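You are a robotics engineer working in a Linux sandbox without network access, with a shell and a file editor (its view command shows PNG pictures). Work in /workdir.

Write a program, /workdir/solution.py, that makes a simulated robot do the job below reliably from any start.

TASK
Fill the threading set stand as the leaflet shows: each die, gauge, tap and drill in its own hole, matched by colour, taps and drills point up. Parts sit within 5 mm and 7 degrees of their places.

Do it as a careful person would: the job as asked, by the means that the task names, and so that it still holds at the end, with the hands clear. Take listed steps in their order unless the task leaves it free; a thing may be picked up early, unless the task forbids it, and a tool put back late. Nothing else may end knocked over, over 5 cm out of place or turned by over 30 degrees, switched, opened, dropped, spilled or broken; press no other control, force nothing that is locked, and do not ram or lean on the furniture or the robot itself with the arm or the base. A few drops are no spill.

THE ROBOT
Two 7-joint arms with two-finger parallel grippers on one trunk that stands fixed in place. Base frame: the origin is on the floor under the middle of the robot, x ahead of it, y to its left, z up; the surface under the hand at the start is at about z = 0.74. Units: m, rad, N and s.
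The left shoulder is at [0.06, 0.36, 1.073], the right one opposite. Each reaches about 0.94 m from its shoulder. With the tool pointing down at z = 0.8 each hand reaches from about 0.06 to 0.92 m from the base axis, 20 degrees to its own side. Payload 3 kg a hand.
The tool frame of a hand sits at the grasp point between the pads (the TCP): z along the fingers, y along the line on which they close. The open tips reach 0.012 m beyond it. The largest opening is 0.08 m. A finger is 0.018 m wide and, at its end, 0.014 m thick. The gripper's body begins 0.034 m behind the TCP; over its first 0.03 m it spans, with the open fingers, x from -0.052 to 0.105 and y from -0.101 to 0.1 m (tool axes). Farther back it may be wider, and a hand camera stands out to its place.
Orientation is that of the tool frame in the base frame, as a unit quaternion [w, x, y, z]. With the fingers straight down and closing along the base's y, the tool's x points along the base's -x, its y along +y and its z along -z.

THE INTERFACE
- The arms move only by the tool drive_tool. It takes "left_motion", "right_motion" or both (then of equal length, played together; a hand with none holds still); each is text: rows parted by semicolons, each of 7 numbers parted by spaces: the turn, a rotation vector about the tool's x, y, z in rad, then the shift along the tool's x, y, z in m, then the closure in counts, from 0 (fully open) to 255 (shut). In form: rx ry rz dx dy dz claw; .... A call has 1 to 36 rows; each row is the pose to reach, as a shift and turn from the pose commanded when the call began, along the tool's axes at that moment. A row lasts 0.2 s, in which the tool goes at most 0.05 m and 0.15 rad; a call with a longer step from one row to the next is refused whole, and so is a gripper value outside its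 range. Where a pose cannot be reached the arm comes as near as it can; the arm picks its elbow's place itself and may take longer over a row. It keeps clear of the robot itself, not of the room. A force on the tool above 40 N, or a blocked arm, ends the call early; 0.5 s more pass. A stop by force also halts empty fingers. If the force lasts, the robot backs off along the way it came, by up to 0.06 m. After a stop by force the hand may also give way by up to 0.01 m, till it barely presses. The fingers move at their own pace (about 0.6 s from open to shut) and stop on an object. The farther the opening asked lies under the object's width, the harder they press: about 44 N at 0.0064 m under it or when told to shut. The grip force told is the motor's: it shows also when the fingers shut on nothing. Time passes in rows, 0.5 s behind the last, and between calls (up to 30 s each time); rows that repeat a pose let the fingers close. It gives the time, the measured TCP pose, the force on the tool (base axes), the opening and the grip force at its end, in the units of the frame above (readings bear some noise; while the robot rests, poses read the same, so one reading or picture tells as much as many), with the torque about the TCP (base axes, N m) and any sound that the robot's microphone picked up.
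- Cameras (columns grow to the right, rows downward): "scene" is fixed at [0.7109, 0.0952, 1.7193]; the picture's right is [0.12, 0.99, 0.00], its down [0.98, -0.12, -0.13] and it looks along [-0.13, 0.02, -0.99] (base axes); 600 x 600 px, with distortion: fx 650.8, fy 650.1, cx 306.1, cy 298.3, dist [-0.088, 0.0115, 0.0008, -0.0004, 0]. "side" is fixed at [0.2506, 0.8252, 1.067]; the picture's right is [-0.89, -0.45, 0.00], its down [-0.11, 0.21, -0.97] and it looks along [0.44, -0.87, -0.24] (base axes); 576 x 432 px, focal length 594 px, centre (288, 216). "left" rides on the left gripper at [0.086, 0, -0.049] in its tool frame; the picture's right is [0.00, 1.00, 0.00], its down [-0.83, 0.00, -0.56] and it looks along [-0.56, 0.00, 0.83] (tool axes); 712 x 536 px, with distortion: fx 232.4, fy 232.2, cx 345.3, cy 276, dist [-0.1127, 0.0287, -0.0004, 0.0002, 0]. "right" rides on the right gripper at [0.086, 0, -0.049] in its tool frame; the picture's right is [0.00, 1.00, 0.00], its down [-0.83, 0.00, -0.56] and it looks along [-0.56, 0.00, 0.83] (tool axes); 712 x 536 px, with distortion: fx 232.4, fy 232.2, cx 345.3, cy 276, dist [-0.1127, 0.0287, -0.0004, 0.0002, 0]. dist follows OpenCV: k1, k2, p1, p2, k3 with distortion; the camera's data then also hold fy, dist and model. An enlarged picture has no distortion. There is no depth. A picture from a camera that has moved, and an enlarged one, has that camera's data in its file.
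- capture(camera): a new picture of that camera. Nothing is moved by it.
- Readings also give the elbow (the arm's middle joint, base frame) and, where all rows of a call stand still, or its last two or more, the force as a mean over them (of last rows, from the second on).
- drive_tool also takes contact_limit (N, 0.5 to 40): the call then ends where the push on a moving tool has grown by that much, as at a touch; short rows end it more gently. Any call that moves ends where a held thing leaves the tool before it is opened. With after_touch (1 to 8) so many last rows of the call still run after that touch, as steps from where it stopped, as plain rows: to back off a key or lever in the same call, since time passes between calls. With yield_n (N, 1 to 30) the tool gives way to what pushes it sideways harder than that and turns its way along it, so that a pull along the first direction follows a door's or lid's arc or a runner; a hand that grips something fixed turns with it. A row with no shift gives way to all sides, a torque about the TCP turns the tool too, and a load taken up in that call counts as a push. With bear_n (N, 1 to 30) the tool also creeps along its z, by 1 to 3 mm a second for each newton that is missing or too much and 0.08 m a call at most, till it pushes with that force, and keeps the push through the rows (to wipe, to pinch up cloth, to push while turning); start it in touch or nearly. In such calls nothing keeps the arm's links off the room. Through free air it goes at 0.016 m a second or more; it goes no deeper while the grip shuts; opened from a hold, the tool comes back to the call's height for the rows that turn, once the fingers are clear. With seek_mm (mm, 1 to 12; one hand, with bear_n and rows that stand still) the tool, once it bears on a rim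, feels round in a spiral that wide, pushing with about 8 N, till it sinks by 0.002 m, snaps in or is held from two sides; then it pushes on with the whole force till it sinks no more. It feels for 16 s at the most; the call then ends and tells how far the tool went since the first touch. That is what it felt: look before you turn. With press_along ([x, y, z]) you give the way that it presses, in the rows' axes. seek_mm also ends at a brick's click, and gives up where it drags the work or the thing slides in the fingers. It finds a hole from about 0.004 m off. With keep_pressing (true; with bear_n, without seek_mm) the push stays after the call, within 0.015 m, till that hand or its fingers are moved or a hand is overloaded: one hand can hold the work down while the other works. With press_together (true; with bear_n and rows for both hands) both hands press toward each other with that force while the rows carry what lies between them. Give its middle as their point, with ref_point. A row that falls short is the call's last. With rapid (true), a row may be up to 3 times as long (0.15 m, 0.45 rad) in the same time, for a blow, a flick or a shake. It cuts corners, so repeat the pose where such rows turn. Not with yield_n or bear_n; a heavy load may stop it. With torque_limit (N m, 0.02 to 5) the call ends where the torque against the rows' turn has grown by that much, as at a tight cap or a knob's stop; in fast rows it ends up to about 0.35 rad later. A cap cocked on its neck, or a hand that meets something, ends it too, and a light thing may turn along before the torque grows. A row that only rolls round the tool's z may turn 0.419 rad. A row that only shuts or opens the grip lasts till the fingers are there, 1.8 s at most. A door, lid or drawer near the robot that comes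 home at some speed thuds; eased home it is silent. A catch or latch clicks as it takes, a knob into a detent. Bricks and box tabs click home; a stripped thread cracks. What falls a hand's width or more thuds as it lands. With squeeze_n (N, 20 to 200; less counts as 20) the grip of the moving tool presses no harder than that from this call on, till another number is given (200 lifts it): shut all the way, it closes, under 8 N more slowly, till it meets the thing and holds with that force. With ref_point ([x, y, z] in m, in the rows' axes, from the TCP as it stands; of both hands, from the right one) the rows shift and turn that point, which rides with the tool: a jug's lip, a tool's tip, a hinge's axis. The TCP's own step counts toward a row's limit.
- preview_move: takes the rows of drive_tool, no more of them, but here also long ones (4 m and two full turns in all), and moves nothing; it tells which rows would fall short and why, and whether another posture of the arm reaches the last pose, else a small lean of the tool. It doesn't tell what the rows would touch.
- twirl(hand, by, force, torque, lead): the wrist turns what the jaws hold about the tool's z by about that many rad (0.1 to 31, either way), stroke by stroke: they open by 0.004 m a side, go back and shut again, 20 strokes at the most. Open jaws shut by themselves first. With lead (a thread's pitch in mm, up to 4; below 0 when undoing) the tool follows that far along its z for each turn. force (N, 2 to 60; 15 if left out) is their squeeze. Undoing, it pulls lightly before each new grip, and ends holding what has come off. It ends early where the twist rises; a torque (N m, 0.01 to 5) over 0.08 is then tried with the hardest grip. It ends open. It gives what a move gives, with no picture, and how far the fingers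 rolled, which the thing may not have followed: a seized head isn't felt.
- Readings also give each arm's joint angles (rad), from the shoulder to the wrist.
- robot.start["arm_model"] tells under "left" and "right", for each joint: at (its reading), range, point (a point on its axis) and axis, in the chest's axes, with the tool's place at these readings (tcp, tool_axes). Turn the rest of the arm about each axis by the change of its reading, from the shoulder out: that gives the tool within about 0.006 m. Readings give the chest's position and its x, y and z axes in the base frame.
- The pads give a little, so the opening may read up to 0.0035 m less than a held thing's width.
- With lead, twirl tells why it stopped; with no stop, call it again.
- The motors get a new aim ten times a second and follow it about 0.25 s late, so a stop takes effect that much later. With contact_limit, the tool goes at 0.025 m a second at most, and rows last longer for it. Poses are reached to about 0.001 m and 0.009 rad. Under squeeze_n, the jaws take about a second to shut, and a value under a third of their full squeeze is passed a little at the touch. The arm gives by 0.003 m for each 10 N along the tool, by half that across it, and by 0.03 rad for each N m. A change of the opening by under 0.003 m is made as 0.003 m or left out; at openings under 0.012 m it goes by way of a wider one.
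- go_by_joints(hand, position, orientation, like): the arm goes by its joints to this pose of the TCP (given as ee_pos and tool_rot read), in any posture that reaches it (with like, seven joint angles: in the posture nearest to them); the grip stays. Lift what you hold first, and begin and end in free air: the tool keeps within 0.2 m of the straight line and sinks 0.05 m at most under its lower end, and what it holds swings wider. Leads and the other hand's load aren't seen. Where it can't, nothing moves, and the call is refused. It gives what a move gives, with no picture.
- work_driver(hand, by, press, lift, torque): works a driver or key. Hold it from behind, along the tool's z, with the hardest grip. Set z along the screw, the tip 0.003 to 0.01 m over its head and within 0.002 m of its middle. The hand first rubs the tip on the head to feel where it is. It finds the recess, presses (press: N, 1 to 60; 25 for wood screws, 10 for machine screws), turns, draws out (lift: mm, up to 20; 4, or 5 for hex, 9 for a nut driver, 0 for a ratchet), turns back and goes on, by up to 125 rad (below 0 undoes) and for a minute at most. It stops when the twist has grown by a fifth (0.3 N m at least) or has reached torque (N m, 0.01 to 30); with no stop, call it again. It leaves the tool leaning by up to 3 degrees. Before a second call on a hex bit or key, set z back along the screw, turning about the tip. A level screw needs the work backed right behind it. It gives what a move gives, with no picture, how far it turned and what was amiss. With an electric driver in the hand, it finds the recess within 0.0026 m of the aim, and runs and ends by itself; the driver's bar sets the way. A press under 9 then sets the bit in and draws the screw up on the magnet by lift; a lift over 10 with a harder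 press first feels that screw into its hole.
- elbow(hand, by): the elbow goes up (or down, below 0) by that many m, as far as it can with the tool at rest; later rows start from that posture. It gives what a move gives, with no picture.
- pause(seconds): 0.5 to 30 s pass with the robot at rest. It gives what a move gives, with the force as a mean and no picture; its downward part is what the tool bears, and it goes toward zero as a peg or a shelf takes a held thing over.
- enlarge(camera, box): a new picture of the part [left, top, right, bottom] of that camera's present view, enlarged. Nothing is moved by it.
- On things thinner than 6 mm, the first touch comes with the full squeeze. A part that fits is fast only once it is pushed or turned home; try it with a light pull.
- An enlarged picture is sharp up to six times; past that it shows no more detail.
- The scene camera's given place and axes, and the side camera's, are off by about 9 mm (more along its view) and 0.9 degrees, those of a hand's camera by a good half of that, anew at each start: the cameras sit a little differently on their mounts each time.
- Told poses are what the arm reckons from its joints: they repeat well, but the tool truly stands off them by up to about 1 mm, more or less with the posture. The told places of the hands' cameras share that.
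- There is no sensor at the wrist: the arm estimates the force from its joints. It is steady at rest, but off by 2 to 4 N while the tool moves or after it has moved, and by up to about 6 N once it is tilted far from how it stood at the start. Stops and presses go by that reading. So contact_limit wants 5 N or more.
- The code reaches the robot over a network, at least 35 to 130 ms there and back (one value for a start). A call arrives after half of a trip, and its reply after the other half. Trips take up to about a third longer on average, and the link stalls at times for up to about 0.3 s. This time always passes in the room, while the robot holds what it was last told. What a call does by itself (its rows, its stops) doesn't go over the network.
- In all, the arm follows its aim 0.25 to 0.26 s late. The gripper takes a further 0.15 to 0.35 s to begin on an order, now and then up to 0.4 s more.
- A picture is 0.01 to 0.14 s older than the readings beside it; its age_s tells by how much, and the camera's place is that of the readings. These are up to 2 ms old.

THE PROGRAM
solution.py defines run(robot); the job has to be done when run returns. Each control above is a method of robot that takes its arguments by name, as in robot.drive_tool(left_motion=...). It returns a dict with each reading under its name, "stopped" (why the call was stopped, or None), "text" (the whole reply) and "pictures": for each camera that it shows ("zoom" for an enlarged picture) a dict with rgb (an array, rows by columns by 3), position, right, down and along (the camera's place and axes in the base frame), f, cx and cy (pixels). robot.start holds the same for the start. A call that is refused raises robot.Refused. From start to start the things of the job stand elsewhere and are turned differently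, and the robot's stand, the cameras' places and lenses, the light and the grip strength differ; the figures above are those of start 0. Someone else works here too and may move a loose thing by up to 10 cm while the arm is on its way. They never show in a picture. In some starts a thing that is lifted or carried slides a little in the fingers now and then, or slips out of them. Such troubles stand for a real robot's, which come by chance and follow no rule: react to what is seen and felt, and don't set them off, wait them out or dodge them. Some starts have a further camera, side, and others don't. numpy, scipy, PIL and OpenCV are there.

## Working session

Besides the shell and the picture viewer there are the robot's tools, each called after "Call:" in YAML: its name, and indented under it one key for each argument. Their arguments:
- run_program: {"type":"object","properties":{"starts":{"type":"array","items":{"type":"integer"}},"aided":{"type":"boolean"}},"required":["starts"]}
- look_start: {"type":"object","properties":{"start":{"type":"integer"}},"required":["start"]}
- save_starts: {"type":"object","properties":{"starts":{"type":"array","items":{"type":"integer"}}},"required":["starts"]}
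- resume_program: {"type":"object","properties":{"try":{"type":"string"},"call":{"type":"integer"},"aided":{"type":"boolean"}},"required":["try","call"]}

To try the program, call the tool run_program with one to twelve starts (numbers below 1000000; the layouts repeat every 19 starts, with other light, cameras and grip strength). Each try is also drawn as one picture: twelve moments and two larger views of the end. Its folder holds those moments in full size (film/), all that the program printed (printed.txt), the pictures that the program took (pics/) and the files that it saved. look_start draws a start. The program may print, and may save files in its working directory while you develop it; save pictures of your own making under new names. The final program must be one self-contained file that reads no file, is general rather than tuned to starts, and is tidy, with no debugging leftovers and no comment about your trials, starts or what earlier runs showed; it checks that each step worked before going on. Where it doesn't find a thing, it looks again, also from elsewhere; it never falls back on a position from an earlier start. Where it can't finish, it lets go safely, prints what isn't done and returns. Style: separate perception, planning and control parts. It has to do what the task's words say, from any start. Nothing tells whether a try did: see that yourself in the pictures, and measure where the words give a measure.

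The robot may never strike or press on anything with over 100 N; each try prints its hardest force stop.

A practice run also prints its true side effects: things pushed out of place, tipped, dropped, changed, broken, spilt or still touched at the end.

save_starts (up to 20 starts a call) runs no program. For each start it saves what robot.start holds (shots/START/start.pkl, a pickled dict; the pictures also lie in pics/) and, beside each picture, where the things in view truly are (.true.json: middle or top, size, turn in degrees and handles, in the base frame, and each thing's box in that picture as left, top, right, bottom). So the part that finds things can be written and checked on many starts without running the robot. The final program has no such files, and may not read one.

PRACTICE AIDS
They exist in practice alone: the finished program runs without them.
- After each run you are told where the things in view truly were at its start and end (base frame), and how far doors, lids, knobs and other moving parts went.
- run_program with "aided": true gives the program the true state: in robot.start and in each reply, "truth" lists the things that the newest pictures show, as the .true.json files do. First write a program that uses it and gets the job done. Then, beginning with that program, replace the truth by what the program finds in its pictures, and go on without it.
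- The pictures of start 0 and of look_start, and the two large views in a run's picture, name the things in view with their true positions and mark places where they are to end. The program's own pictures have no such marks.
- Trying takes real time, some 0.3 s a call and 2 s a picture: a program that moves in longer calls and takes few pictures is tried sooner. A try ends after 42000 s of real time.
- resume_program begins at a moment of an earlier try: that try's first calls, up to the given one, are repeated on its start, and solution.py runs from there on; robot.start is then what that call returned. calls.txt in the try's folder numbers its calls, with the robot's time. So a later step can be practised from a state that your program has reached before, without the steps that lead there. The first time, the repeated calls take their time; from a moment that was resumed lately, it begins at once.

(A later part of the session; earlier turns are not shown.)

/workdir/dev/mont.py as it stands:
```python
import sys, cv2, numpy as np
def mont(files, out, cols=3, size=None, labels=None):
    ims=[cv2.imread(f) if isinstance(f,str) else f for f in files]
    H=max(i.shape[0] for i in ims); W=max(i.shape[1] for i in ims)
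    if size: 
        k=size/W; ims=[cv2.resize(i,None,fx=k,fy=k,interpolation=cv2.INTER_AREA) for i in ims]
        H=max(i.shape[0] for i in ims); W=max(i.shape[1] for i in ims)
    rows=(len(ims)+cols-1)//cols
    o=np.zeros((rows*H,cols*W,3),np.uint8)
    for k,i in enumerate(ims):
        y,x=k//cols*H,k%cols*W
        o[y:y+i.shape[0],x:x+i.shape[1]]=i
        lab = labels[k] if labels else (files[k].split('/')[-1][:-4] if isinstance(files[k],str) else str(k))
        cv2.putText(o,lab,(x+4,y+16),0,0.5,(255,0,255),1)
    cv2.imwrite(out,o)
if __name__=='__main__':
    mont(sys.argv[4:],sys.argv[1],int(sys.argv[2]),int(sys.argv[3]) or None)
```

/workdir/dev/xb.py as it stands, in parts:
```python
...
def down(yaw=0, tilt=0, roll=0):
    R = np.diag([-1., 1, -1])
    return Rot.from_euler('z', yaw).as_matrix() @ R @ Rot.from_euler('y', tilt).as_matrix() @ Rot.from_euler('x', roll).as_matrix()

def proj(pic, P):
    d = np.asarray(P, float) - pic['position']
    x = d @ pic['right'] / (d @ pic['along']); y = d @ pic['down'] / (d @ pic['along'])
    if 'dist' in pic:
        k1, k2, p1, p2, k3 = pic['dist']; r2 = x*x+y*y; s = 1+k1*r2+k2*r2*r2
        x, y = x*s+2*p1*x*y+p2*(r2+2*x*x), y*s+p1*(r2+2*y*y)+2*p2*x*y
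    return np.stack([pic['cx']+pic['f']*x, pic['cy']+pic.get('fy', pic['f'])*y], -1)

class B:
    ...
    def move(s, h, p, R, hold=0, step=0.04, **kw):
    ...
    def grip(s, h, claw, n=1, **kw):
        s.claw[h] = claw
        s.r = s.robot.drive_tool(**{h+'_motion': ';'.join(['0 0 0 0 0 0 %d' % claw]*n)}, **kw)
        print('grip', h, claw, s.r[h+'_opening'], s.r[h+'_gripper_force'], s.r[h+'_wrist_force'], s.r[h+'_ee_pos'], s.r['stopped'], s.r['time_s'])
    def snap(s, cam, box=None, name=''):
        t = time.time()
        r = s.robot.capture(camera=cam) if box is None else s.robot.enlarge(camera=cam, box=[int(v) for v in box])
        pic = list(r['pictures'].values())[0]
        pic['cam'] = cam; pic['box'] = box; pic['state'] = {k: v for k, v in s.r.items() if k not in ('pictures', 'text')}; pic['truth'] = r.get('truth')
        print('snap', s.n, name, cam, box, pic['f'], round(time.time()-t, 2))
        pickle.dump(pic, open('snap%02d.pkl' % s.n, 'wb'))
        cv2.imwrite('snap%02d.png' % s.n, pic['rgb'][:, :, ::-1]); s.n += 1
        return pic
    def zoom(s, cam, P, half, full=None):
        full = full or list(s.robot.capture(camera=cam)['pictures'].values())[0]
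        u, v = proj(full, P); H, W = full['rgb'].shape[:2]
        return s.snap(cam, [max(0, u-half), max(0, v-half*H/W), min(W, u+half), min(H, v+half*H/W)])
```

View /workdir/v/a.png

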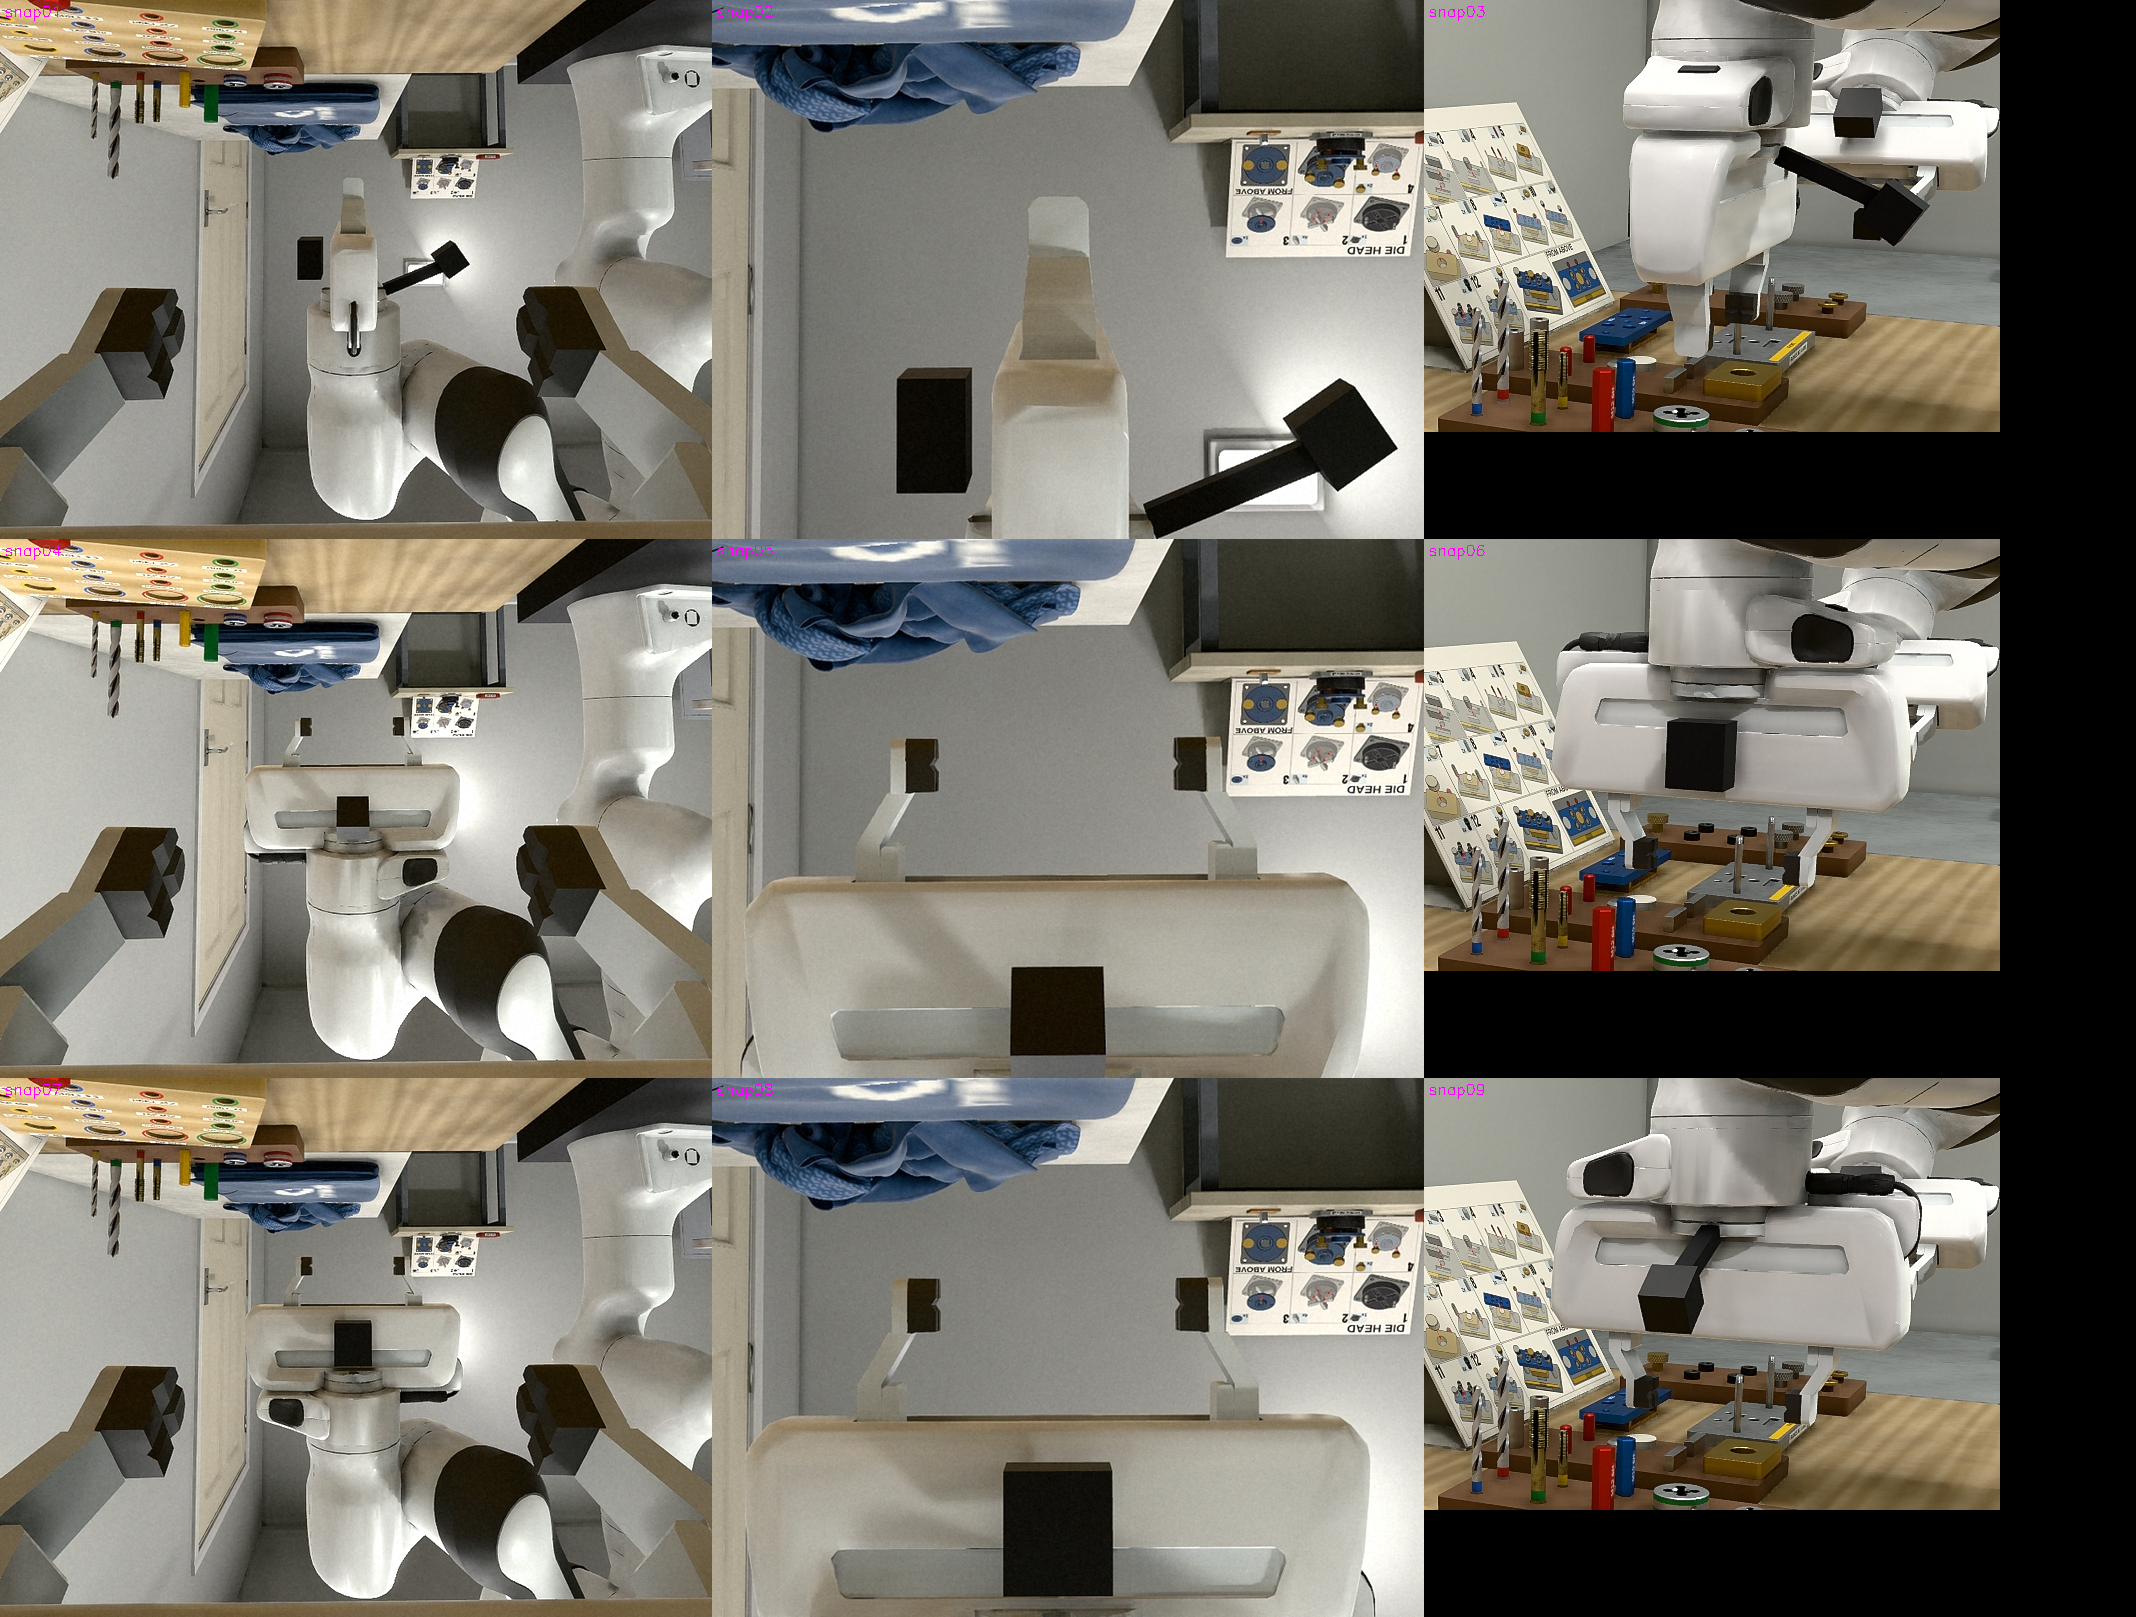

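View /workdir/v/b.png

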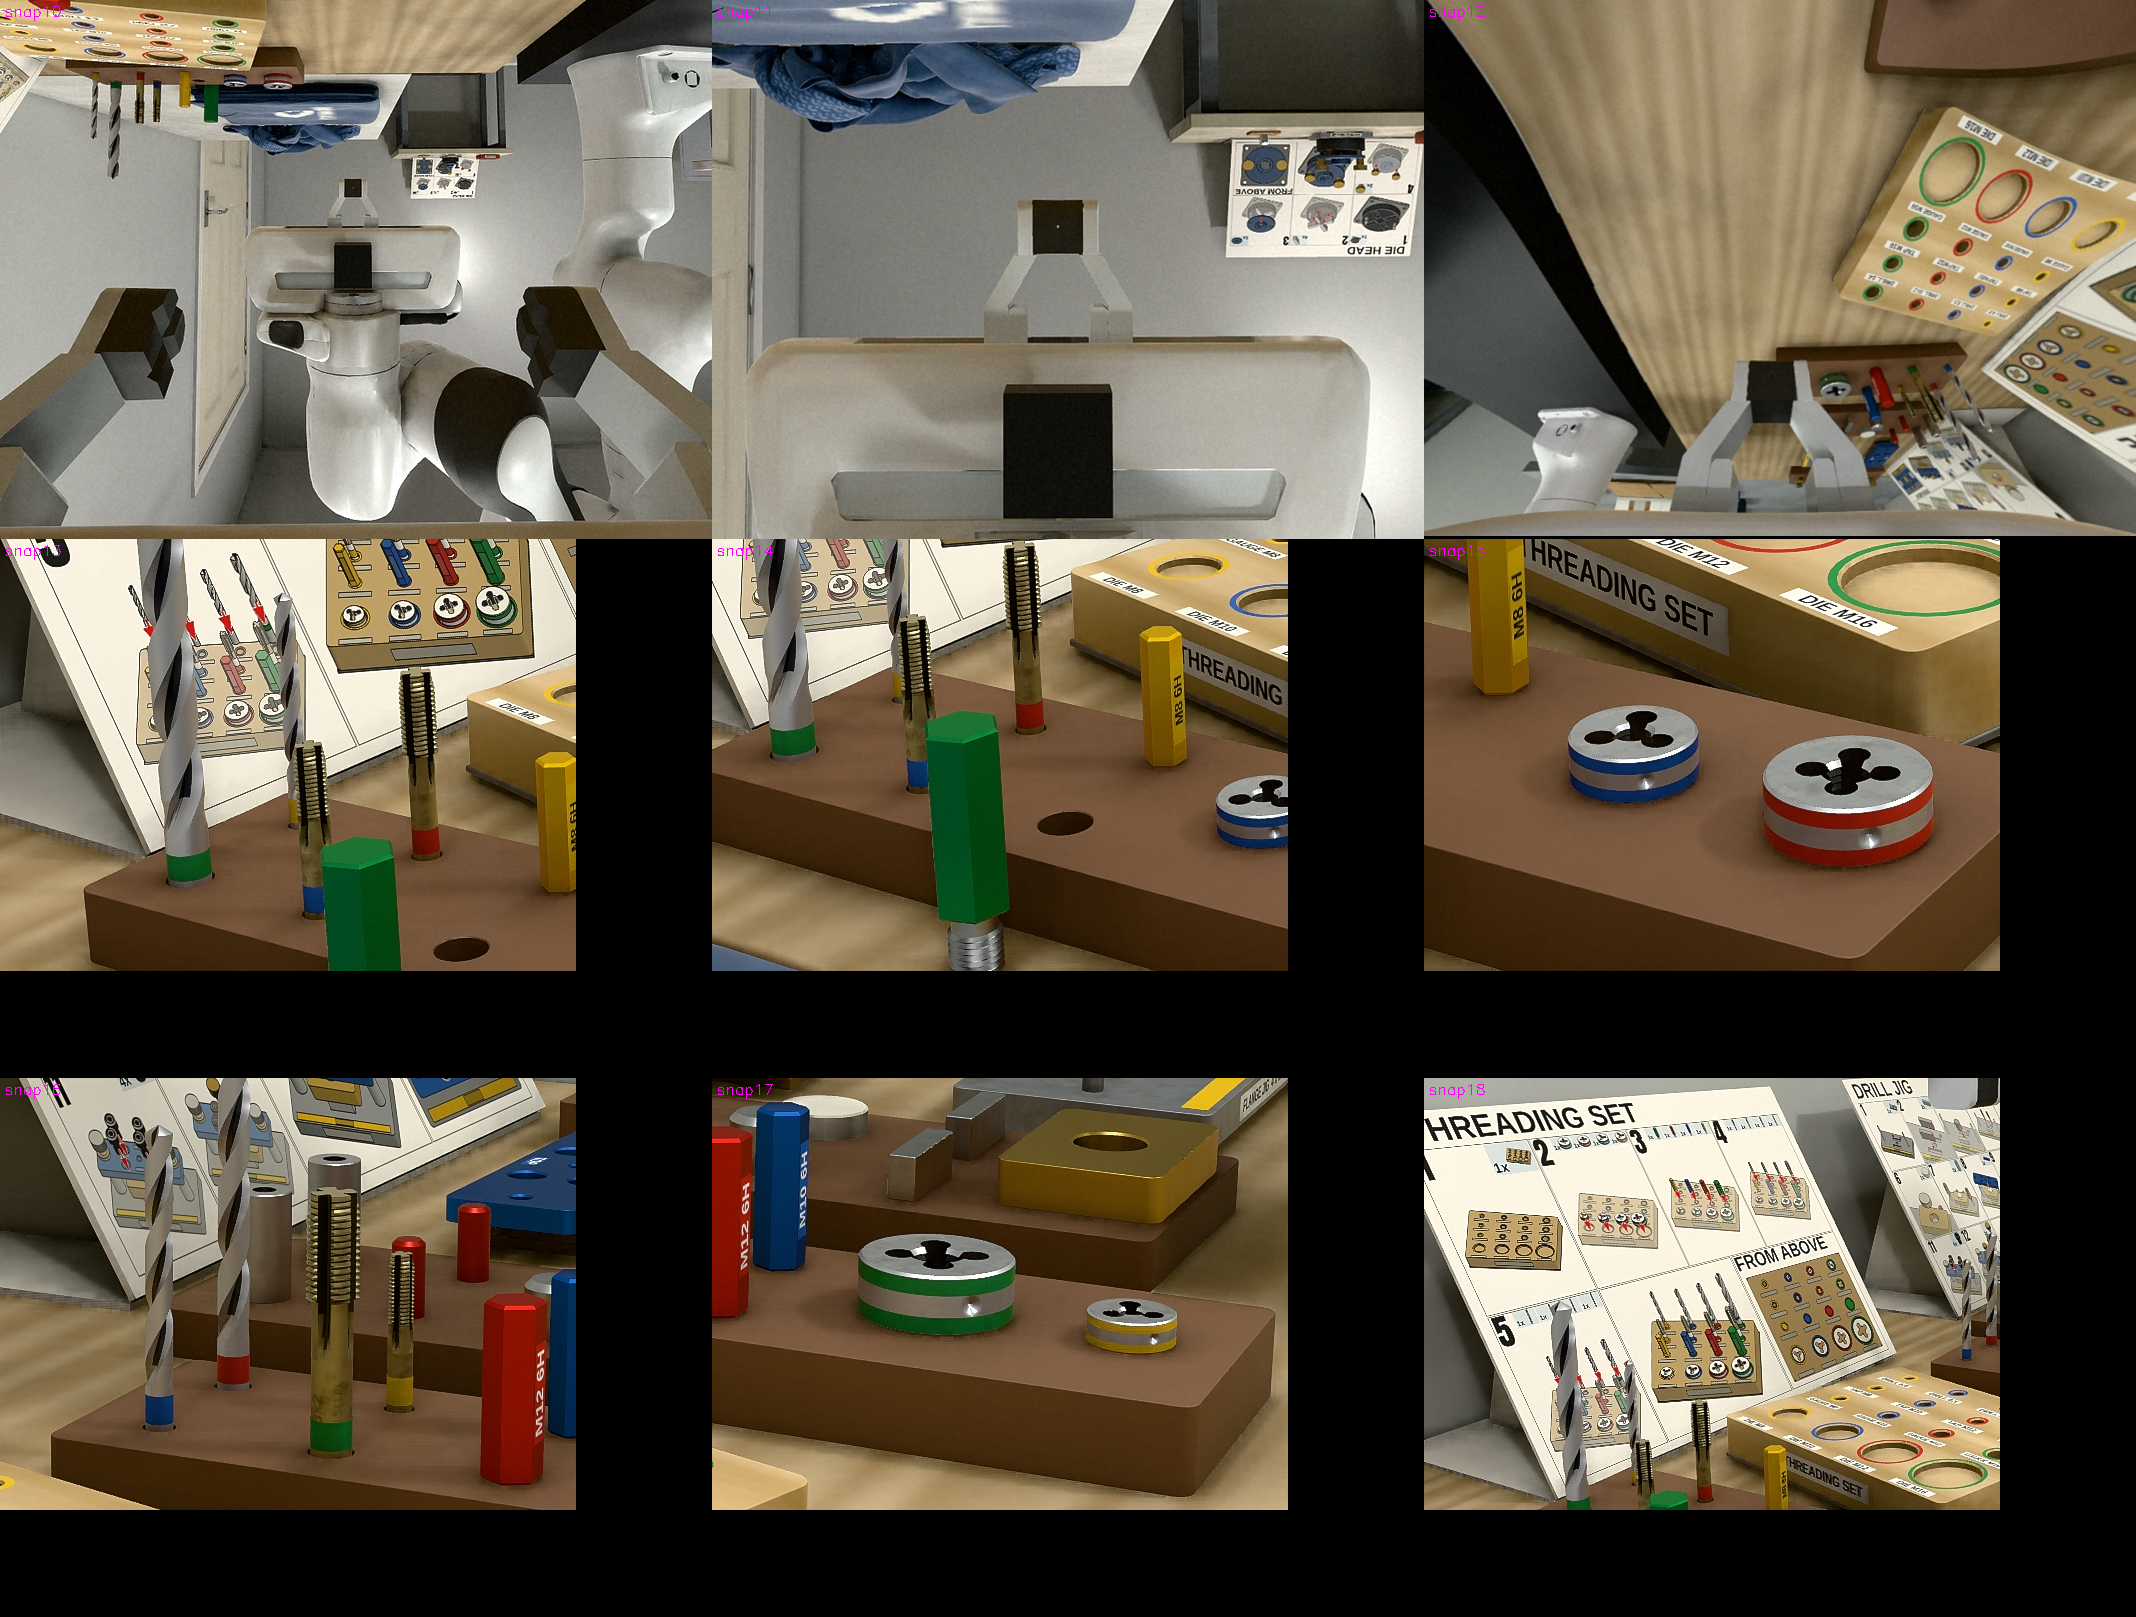

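```bash
cd /workdir; cat > dev/m1.py <<'EOF'
import sys; sys.path.insert(0,'dev')
from xb import *
from scipy import ndimage, optimize
def back(pic, uv, n, d):
    uv=np.asarray(uv,float)
    ray=((uv[...,0:1]-pic['cx'])/pic['f'])*pic['right']+((uv[...,1:2]-pic['cy'])/pic['f'])*pic['down']+pic['along']
    t=(d-pic['position']@n)/(ray@n)
    return pic['position']+t[...,None]*ray
pic=pickle.load(open('runs/004_start0/snap01.pkl','rb'))['pictures']['zoom']
# rectify on z=.776
c=np.array([0.662,0.131]); a=np.radians(163); ex=np.array([np.cos(a),np.sin(a)]); ey=np.array([-np.sin(a),np.cos(a)])
g=np.stack(np.meshgrid(np.arange(-140,140,0.25),np.arange(110,-110,-0.25)),-1)/1000
P=np.concatenate([c+g[...,0:1]*ex+g[...,1:2]*ey,np.full(g.shape[:2]+(1,),0.776)],-1)
uv=proj(pic,P).astype(np.float32)
im=cv2.remap(pic['rgb'],uv[...,0],uv[...,1],cv2.INTER_CUBIC)
cv2.imwrite('v/a.png',im[:,:,::-1])
hsv=cv2.cvtColor(im,cv2.COLOR_RGB2HSV).astype(int)
H,S=hsv[...,0],hsv[...,1]
for name,m in dict(y=(H>18)&(H<30)&(S>150),b=(H>100)&(H<125)&(S>80),r=((H<7)|(H>170))&(S>100),g=(H>50)&(H<85)&(S>60)).items():
    l,n=ndimage.label(m)
    for k in range(1,n+1):
        mm=ndimage.binary_fill_holes(l==k)
        if mm.sum()<1000: continue
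        print(name,np.round(g[mm].mean(0)*1000,2),'outer d',round(2*np.sqrt(mm.sum()/np.pi)/4,2),'inner d',round(2*np.sqrt((mm&(l!=k)).sum()/np.pi)/4,2), np.median(im[l==k],0))
for nm,pts,y in (('02',[(1029,197),(1089,197),(1028,256),(1020,360),(1098,360),(993,400),(1127,400),(897,378),(966,378),(897,492),(1340,380),(1397,448),(1340,491),(1284,420),(1145,502),(1155,537),(1318,470),(967,520)],0.15),
    ('05',[(891,739-539),(906,739-539),(938,739-539),(891,792-539),(855,850-539),(905,850-539),(855,880-539),(765,880-539),(745,915-539),(1345,875-539),(1369,910-539),(1173,739-539),(1222,739-539),(1012,968-539),(1104,968-539)],0.15)):
    p=pickle.load(open(f'runs/005_start0/snap{nm}.pkl','rb'))
    print(nm,p['position'])
    for q in pts:
        print(q,np.round((back(p,[q[0]-712,q[1]],np.array([0,1.,0]),y)-[0.45,0.15,0.92])*1000,1))
EOF
python3 dev/m1.py
```

```text
y [-131.85   13.34] outer d 16.17 inner d 3.24 [68. 53. 24.]
y [86.16 75.03] outer d 8.93 inner d 1.2 [66. 49. 13.]
y [-96.91  74.06] outer d 14.52 inner d 10.59 [228. 190.  75.]
y [-96.92  35.9 ] outer d 15.78 inner d 8.84 [226. 188.  71.]
y [86.99 -4.46] outer d 9.27 inner d 0.85 [67. 48. 10.]
y [-96.92  -3.26] outer d 15.81 inner d 8.48 [226. 187.  70.]
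y [-96.97 -54.79] outer d 33.83 inner d 29.48 [227. 188.  71.]
b [-37.06  74.03] outer d 16.38 inner d 12.19 [ 93. 122. 182.]
b [-37.1   35.87] outer d 17.9 inner d 13.73 [ 94. 122. 182.]
b [-37.12  -3.3 ] outer d 17.88 inner d 13.72 [ 93. 122. 182.]
b [-37.2 -54.8] outer d 38.86 inner d 34.62 [ 90. 118. 178.]
r [22.77 74.  ] outer d 18.42 inner d 13.63 [203.  95.  88.]
r [22.73 35.83] outer d 17.16 inner d 12.36 [203.  97.  90.]
r [22.66 -3.33] outer d 20.26 inner d 15.44 [204.  99.  92.]
r [ 22.57 -54.85] outer d 47.36 inner d 42.55 [196.  94.  87.]
g [82.62 74.  ] outer d 22.2 inner d 17.62 [ 96. 163. 108.]
g [82.55 35.79] outer d 20.66 inner d 16.06 [ 98. 164. 110.]
g [82.46 -3.37] outer d 24.22 inner d 19.66 [ 98. 161. 109.]
g [ 82.34 -54.89] outer d 54.42 inner d 49.86 [ 96. 159. 107.]
02 [ 0.4497 -0.2936  0.9144]
(1029, 197) [ 13.6  -0.  -14. ]
(1089, 197) [ -6.1  -0.  -14. ]
(1028, 256) [13.9 -0.   5.2]
(1020, 360) [16.5 -0.  38.7]
(1098, 360) [-8.8 -0.  38.8]
(993, 400) [25.2 -0.  51.5]
(1127, 400) [-18.1  -0.   51.6]
(897, 378) [56.3 -0.  44.4]
(966, 378) [34.  -0.  44.4]
(897, 492) [56.  -0.  80.6]
(1340, 380) [-87.1  -0.   45.3]
(1397, 448) [-105.   -0.   67.]
(1340, 491) [-86.4  -0.   80.5]
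(1284, 420) [-68.8  -0.   58. ]
(1145, 502) [-23.7  -0.   83.9]
(1155, 537) [-26.9  -0.   94.9]
(1318, 470) [-79.5  -0.   73.9]
(967, 520) [33.5 -0.  89.5]
05 [ 0.4497 -0.2936  0.9144]
(891, 200) [ 58.7  -0.  -13.1]
(906, 200) [ 53.8  -0.  -13.1]
(938, 200) [ 43.3  -0.  -13.1]
(891, 253) [58.6 -0.   4.1]
(855, 311) [70.1 -0.  22.8]
(905, 311) [53.9 -0.  22.9]
(855, 341) [70.  -0.  32.5]
(765, 341) [99.2 -0.  32.4]
(745, 376) [105.5  -0.   43.6]
(1345, 336) [-88.9  -0.   31.2]
(1369, 371) [-96.5  -0.   42.5]
(1173, 200) [-33.5  -0.  -12.9]
(1222, 200) [-49.5  -0.  -12.9]
(1012, 429) [19.1 -0.  60.7]
(1104, 429) [-10.6  -0.   60.8]
```

View /workdir/v/a.png

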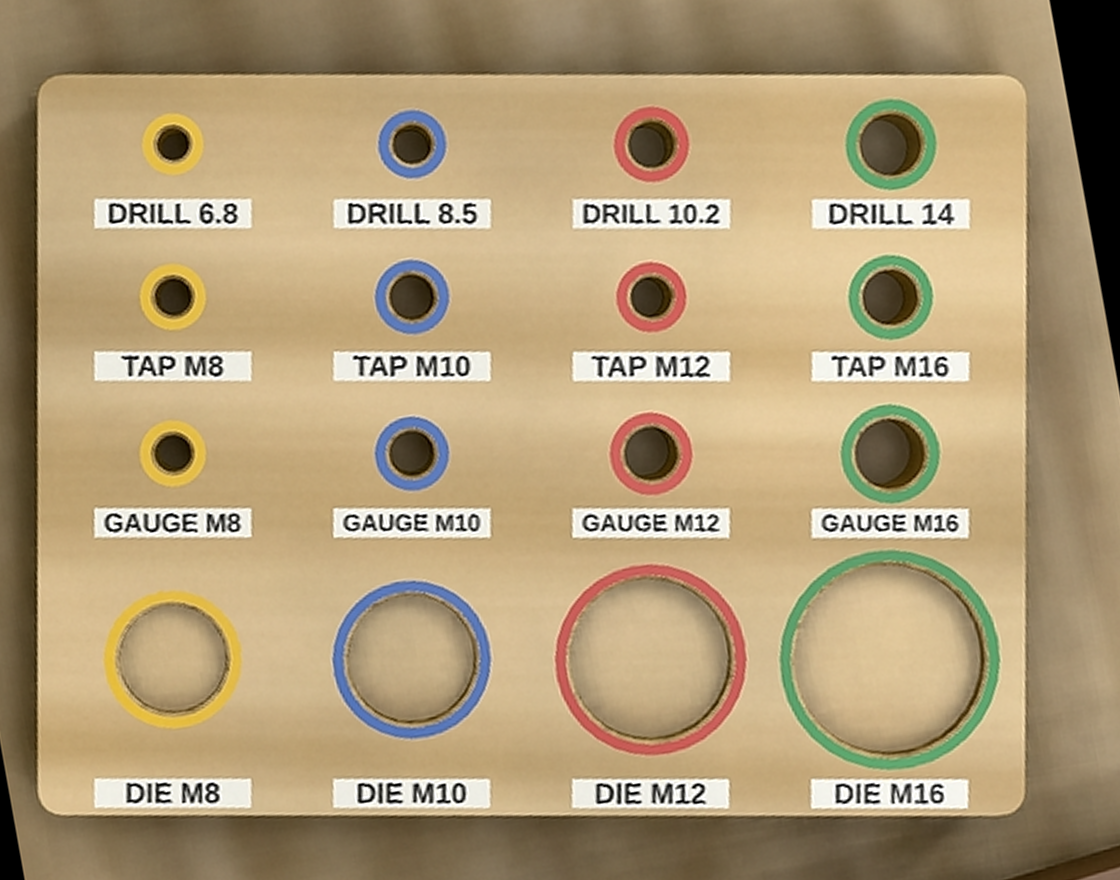

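```bash
cd /workdir; sed -i "s/print('snap', s.n, name, cam, box, pic\['f'\], round(time.time()-t, 2))/print('snap', s.n, name, cam, pic['f'])/" dev/xb.py; cat > solution.py <<'EOF'
import sys; sys.path.insert(0, '/workdir/dev')
from xb import *
def run(robot):
    b = B(robot)
    b.move('left', [0.5, 0.3, 1.05], down(), 2)
    b.move('right', [0.45, -0.45, 1.05], down(), 2)
    c=np.array([0.662,0.131]); a=np.radians(163); ex=np.array([np.cos(a),np.sin(a)]); ey=np.array([-np.sin(a),np.cos(a)])
    H=lambda x,y: np.r_[c+ex*x+ey*y,0.776]
    for x in (-0.087,-0.029,0.029,0.087):
        p=H(x,0.036)
        b.move('left', [p[0]+0.04, p[1], 0.92], down(0,0.5), 2)
        b.move('left', [p[0]+0.04, p[1], 0.86], down(0,0.5), 2)
        full=b.snap('left')
        for y in (0.073,0.036,-0.002,-0.052):
            b.zoom('left', H(x,y), 60, full)
        b.move('left', [p[0]+0.04, p[1], 0.92], down(0,0.5), 2)
    b.move('left', [0.5, 0.3, 1.05], down(), 2)
    b.move('right', [0.45, -0.25, 1.05], down(), 2)
    b.move('right', [0.45, -0.05, 0.93], down(np.pi/2, -0.9), 2)
    for name,x,y,top,L in (('yg',0.667,0.296,0.812,0.066),('rt',0.725,0.296,0.833,0.089),('bt',0.725,0.348,0.824,0.08),('yd',0.783,0.296,0.853,0.109),('gd',0.783,0.348,0.904,0.16)):
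        pass
    # green drill: pick, show, put back
    for name,x,y,top,L in (('gd',0.783,0.348,0.904,0.16),('gg',0.663,0.395,0.818,0.078)):
        b.claw['left']=130
        z=top-0.02
        b.move('left', [x, y, 1.05], down(), 2)
        b.move('left', [x, y, top+0.03], down(), 2)
        full=b.snap('left')
        b.zoom('left',[x,y,top-L/2],150,full)
        b.move('left', [x, y, z], down(), 2, step=0.01)
        b.snap('left')
        b.grip('left',255)
        b.snap('left')
        b.move('left', [x, y, 1.05], down(), 2, step=0.02)
        b.move('left', [0.45, 0.15, 1.0], down(), 2)
        full=b.snap('left')
        b.zoom('left',[0.45,0.15,1.0-L+0.03],60,full)
        b.zoom('left',[0.45,0.15,1.0-L/2+0.02],120,full)
        full=b.snap('right')
        b.zoom('right',[0.45,0.15,1.0-L/2+0.02],110,full)
        b.zoom('right',[0.45,0.15,1.0-L+0.04],60,full)
        b.move('left', [x, y, 1.05], down(), 2)
        b.move('left', [x, y, z+0.03], down(), 2)
        b.move('left', [x, y, z-0.002], down(), 0, step=0.005, contact_limit=6)
        print(b.r['text'])
        b.grip('left',130)
        b.move('left', [x, y, 1.05], down(), 2)
EOF
```

```text
(no output)
```

Call:
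run_program:
  starts: [0]
  aided: true

```text
start 0: the program ran to its end; ended at 79 s after 79 calls; force stops 0; side effects: none; picture: runs/006_start0/film.png
truly, at the start (base frame, m): threading set stand middle [0.662, 0.131, 0.758], turned 163.0 degrees; yellow-banded round die middle [0.491, -0.094, 0.77], turned -89.0 degrees; thread plug gauge middle [0.667, 0.296, 0.779], turned -90.0 degrees; yellow-banded thread tap middle [0.666, -0.118, 0.78], turned -89.0 degrees; yellow-banded drill bit middle [0.783, 0.296, 0.798], turned -90.0 degrees; blue-banded round die middle [0.609, 0.322, 0.771], turned -90.0 degrees; thread plug gauge middle [0.608, -0.118, 0.781], turned -89.0 degrees; blue-banded thread tap middle [0.725, 0.348, 0.784], turned -90.0 degrees; blue-banded drill bit middle [0.723, -0.065, 0.802], turned -89.0 degrees; red-banded round die middle [0.551, 0.322, 0.773], turned -90.0 degrees; thread plug gauge middle [0.607, -0.066, 0.783], turned -89.0 degrees; red-banded thread tap middle [0.725, 0.296, 0.788], turned -90.0 degrees; red-banded drill bit middle [0.724, -0.117, 0.81], turned -89.0 degrees; green-banded round die middle [0.549, -0.093, 0.775], turned -89.0 degrees; thread plug gauge middle [0.663, 0.395, 0.779], turned 135.0 degrees; green-banded thread tap middle [0.665, -0.066, 0.795], turned -89.0 degrees
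truly, at the end (base frame, m): threading set stand middle [0.662, 0.131, 0.758], turned 163.0 degrees; yellow-banded round die middle [0.491, -0.094, 0.77], turned -89.0 degrees; thread plug gauge middle [0.667, 0.296, 0.779], turned -90.0 degrees; yellow-banded thread tap middle [0.666, -0.118, 0.78], turned -89.0 degrees; yellow-banded drill bit middle [0.783, 0.296, 0.798], turned -90.0 degrees; blue-banded round die middle [0.609, 0.322, 0.771], turned -90.0 degrees; thread plug gauge middle [0.608, -0.118, 0.781], turned -89.0 degrees; blue-banded thread tap middle [0.725, 0.348, 0.784], turned -90.0 degrees; blue-banded drill bit middle [0.723, -0.065, 0.802], turned -89.0 degrees; red-banded round die middle [0.551, 0.322, 0.773], turned -90.0 degrees; thread plug gauge middle [0.607, -0.066, 0.783], turned -89.0 degrees; red-banded thread tap middle [0.725, 0.296, 0.788], turned -90.0 degrees; red-banded drill bit middle [0.724, -0.117, 0.81], turned -89.0 degrees; green-banded round die middle [0.549, -0.093, 0.775], turned -89.0 degrees; thread plug gauge middle [0.663, 0.396, 0.779], turned 134.0 degrees; green-banded thread tap middle [0.665, -0.066, 0.795], turned -89.0 degrees
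4 [0.6625 0.3948 1.0494] [-0.5 -0.2 -0.6] [ 0.    -0.004  0.   ] None [0.5, -0.5, 2.9] 0.0394 1.59 55.2
move left 6 [0.6629 0.3945 0.8481] [-0.1 -0.5  0.1] [ 0.    -0.004  0.   ] None [0.9, -0.8, 1.0] 0.0394 1.01 57.4
snap 30  left 232.4
snap 31  left 512.4
move left 6 [0.6629 0.3947 0.7976] [-0.1 -0.3 -0.4] [-0.002  0.006  0.   ] None [0.2, -0.5, 1.8] 0.0394 0.97 59.7
snap 32  left 232.4
grip left 255 0.0222 43.8 [0.1, -0.5, 1.8] [0.6629, 0.3947, 0.7977] None 61.0
snap 33  left 232.4
move left 13 [0.6631 0.396  1.05  ] [0.1 1.  0. ] [ 0.008 -0.004  0.   ] None [0.3, -1.0, 0.0] 0.0222 2.8 64.6
move left 9 [0.4501 0.1506 0.9996] [ 0.1  0.6 -0.4] [ 0.     0.004 -0.006] None [1.2, -2.2, -0.3] 0.0222 2.13 67.3
snap 34  left 232.4
snap 35  left 1352.9
snap 36  left 636.1
snap 37  right 232.4
snap 38  right 693.7
snap 39  right 1326.8
move left 9 [0.6639 0.3932 1.0514] [ 0.9 -1.8  1.4] [-0.006 -0.002  0.006] None [0.3, -0.6, -0.5] 0.0222 2.17 70.6
move left 6 [0.6631 0.3943 0.8283] [ 0.1 -0.7  0.3] [ 0.002  0.002 -0.004] None [-0.3, -1.3, 0.3] 0.0222 1.77 72.8
move left 7 [0.6632 0.3952 0.7978] [0.2 0.2 1.8] [ 0.002  0.002 -0.004] stopped in row 7 (left hand): the force on the tool changed by as much as was asked; the commanded pose now lies on the row's line, as far along as the tool got [-0.4, -1.2, 1.5] 0.0222 1.9 75.0
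time_s: 75.0
left_ee_pos: [0.6632, 0.3952, 0.7978]
left_tool_rot: [-0.001, -0.002, 1.0, -0.001]
left_wrist_force: [-0.4, -1.2, 1.5]
left_wrist_torque: [0.22, -0.05, 0.19]
left_opening: 0.0222
left_gripper_force: 43.7
left_joint angles: [-0.054, 0.593, -0.003, 1.995, 0.009, 0.553, -0.063]
left_elbow: [0.3048, 0.374, 1.289]
right_ee_pos: [0.4495, -0.0501, 0.9306]
right_tool_rot: [-0.309, 0.638, -0.635, -0.308]
right_wrist_force: [0.9, -0.4, -1.6]
right_wrist_torque: [0.13, 0.03, -0.01]
right_opening: 0.08
right_gripper_force: 0.1
right_joint angles: [0.915, 0.054, -0.4, 2.513, 1.56, 0.768, -2.374]
right_elbow: [0.1419, -0.306, 1.384]
left joints allow a turn about the tool's z of: [4.189, -2.793]
chest position: [-0.0001, -0.0002, 1.0732]
chest axes: [[1.0, 0.0, 0.0], [0.0, 1.0, 0.0], [0.0, 0.0, 1.0]]
stopped in row 7 (left hand): the force on the tool changed by as much as was asked; the commanded pose now lies on the row's line, as far along as the tool got
grip left 130 0.039 0.0 [-0.5, -1.3, 1.8] [0.6632, 0.3952, 0.7977] None 76.2
move left 7 [0.6618 0.3951 1.0499] [-1.2  0.1 -0.1] [ 0.002 -0.002  0.006] None [0.1, -1.4, 0.9] 0.039 1.05 78.6
```

```bash
cd /workdir; R=runs/006_start0; python3 dev/mont.py v/a.png 4 520 $R/snap0[1-4].png $R/snap1[6-9].png;  python3 dev/mont.py v/b.png 3 640 $R/snap{21,23,25,26,28,29,35,38,39}.png; grep -E "^move|^grip" $R/printed.txt | cut -c1-200 | sed -n 18,36p
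```

```text
move left 8 [0.7823 0.3484 1.0495] [-0.7  0.4 -0.5] [ 0.     0.002 -0.006] None [-0.1, -0.1, 0.8] 0.039 1.19 31.8
move left 3 [0.7834 0.348  0.9336] [ 0.4  0.  -0.4] [0.    0.002 0.004] None [0.2, -1.4, 2.0] 0.039 0.92 33.4
move left 5 [0.7834 0.3481 0.8845] [0.4 0.1 0.5] [ 0.    -0.004 -0.002] None [-0.2, -1.0, 0.7] 0.039 0.92 35.6
grip left 255 0.0137 44.1 [0.1, -0.9, 2.9] [0.7828, 0.3481, 0.8847] None 36.9
move left 9 [0.7834 0.348  1.0492] [ 0.4  0.  -0.8] [ 0.     0.006 -0.002] None [-0.5, -1.2, -0.1] 0.0137 3.53 39.7
move left 10 [0.4494 0.1518 0.9993] [-0.6  1.8 -0.7] [-0.002 -0.004  0.006] None [0.6, -1.5, -0.2] 0.0137 3.45 42.8
move left 10 [0.7828 0.3486 1.0489] [-0.2  0.6 -1.1] [0. 0. 0.] None [0.3, -1.1, 0.9] 0.0137 3.37 46.2
move left 4 [0.7829 0.3477 0.9144] [-0.1 -0.3  0.4] [0. 0. 0.] None [-0.4, -0.2, -0.3] 0.0137 1.91 48.0
move left 7 [0.7836 0.3478 0.8848] [ 0.6 -0.2  2.8] [0.    0.002 0.   ] stopped in row 7 (left hand): the force on the tool changed by as much as was asked; the commanded pose now lies on the row's li
grip left 130 0.0394 0.1 [-0.2, -1.1, 1.9] [0.7836, 0.3478, 0.8847] None 51.5
move left 5 [0.7821 0.3482 1.0498] [-0.9  0.2 -0.2] [0.    0.002 0.   ] None [0.4, -0.7, 1.5] 0.0394 2.87 53.5
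move left 4 [0.6625 0.3948 1.0494] [-0.5 -0.2 -0.6] [ 0.    -0.004  0.   ] None [0.5, -0.5, 2.9] 0.0394 1.59 55.2
move left 6 [0.6629 0.3945 0.8481] [-0.1 -0.5  0.1] [ 0.    -0.004  0.   ] None [0.9, -0.8, 1.0] 0.0394 1.01 57.4
move left 6 [0.6629 0.3947 0.7976] [-0.1 -0.3 -0.4] [-0.002  0.006  0.   ] None [0.2, -0.5, 1.8] 0.0394 0.97 59.7
grip left 255 0.0222 43.8 [0.1, -0.5, 1.8] [0.6629, 0.3947, 0.7977] None 61.0
move left 13 [0.6631 0.396  1.05  ] [0.1 1.  0. ] [ 0.008 -0.004  0.   ] None [0.3, -1.0, 0.0] 0.0222 2.8 64.6
move left 9 [0.4501 0.1506 0.9996] [ 0.1  0.6 -0.4] [ 0.     0.004 -0.006] None [1.2, -2.2, -0.3] 0.0222 2.13 67.3
move left 9 [0.6639 0.3932 1.0514] [ 0.9 -1.8  1.4] [-0.006 -0.002  0.006] None [0.3, -0.6, -0.5] 0.0222 2.17 70.6
move left 6 [0.6631 0.3943 0.8283] [ 0.1 -0.7  0.3] [ 0.002  0.002 -0.004] None [-0.3, -1.3, 0.3] 0.0222 1.77 72.8
```

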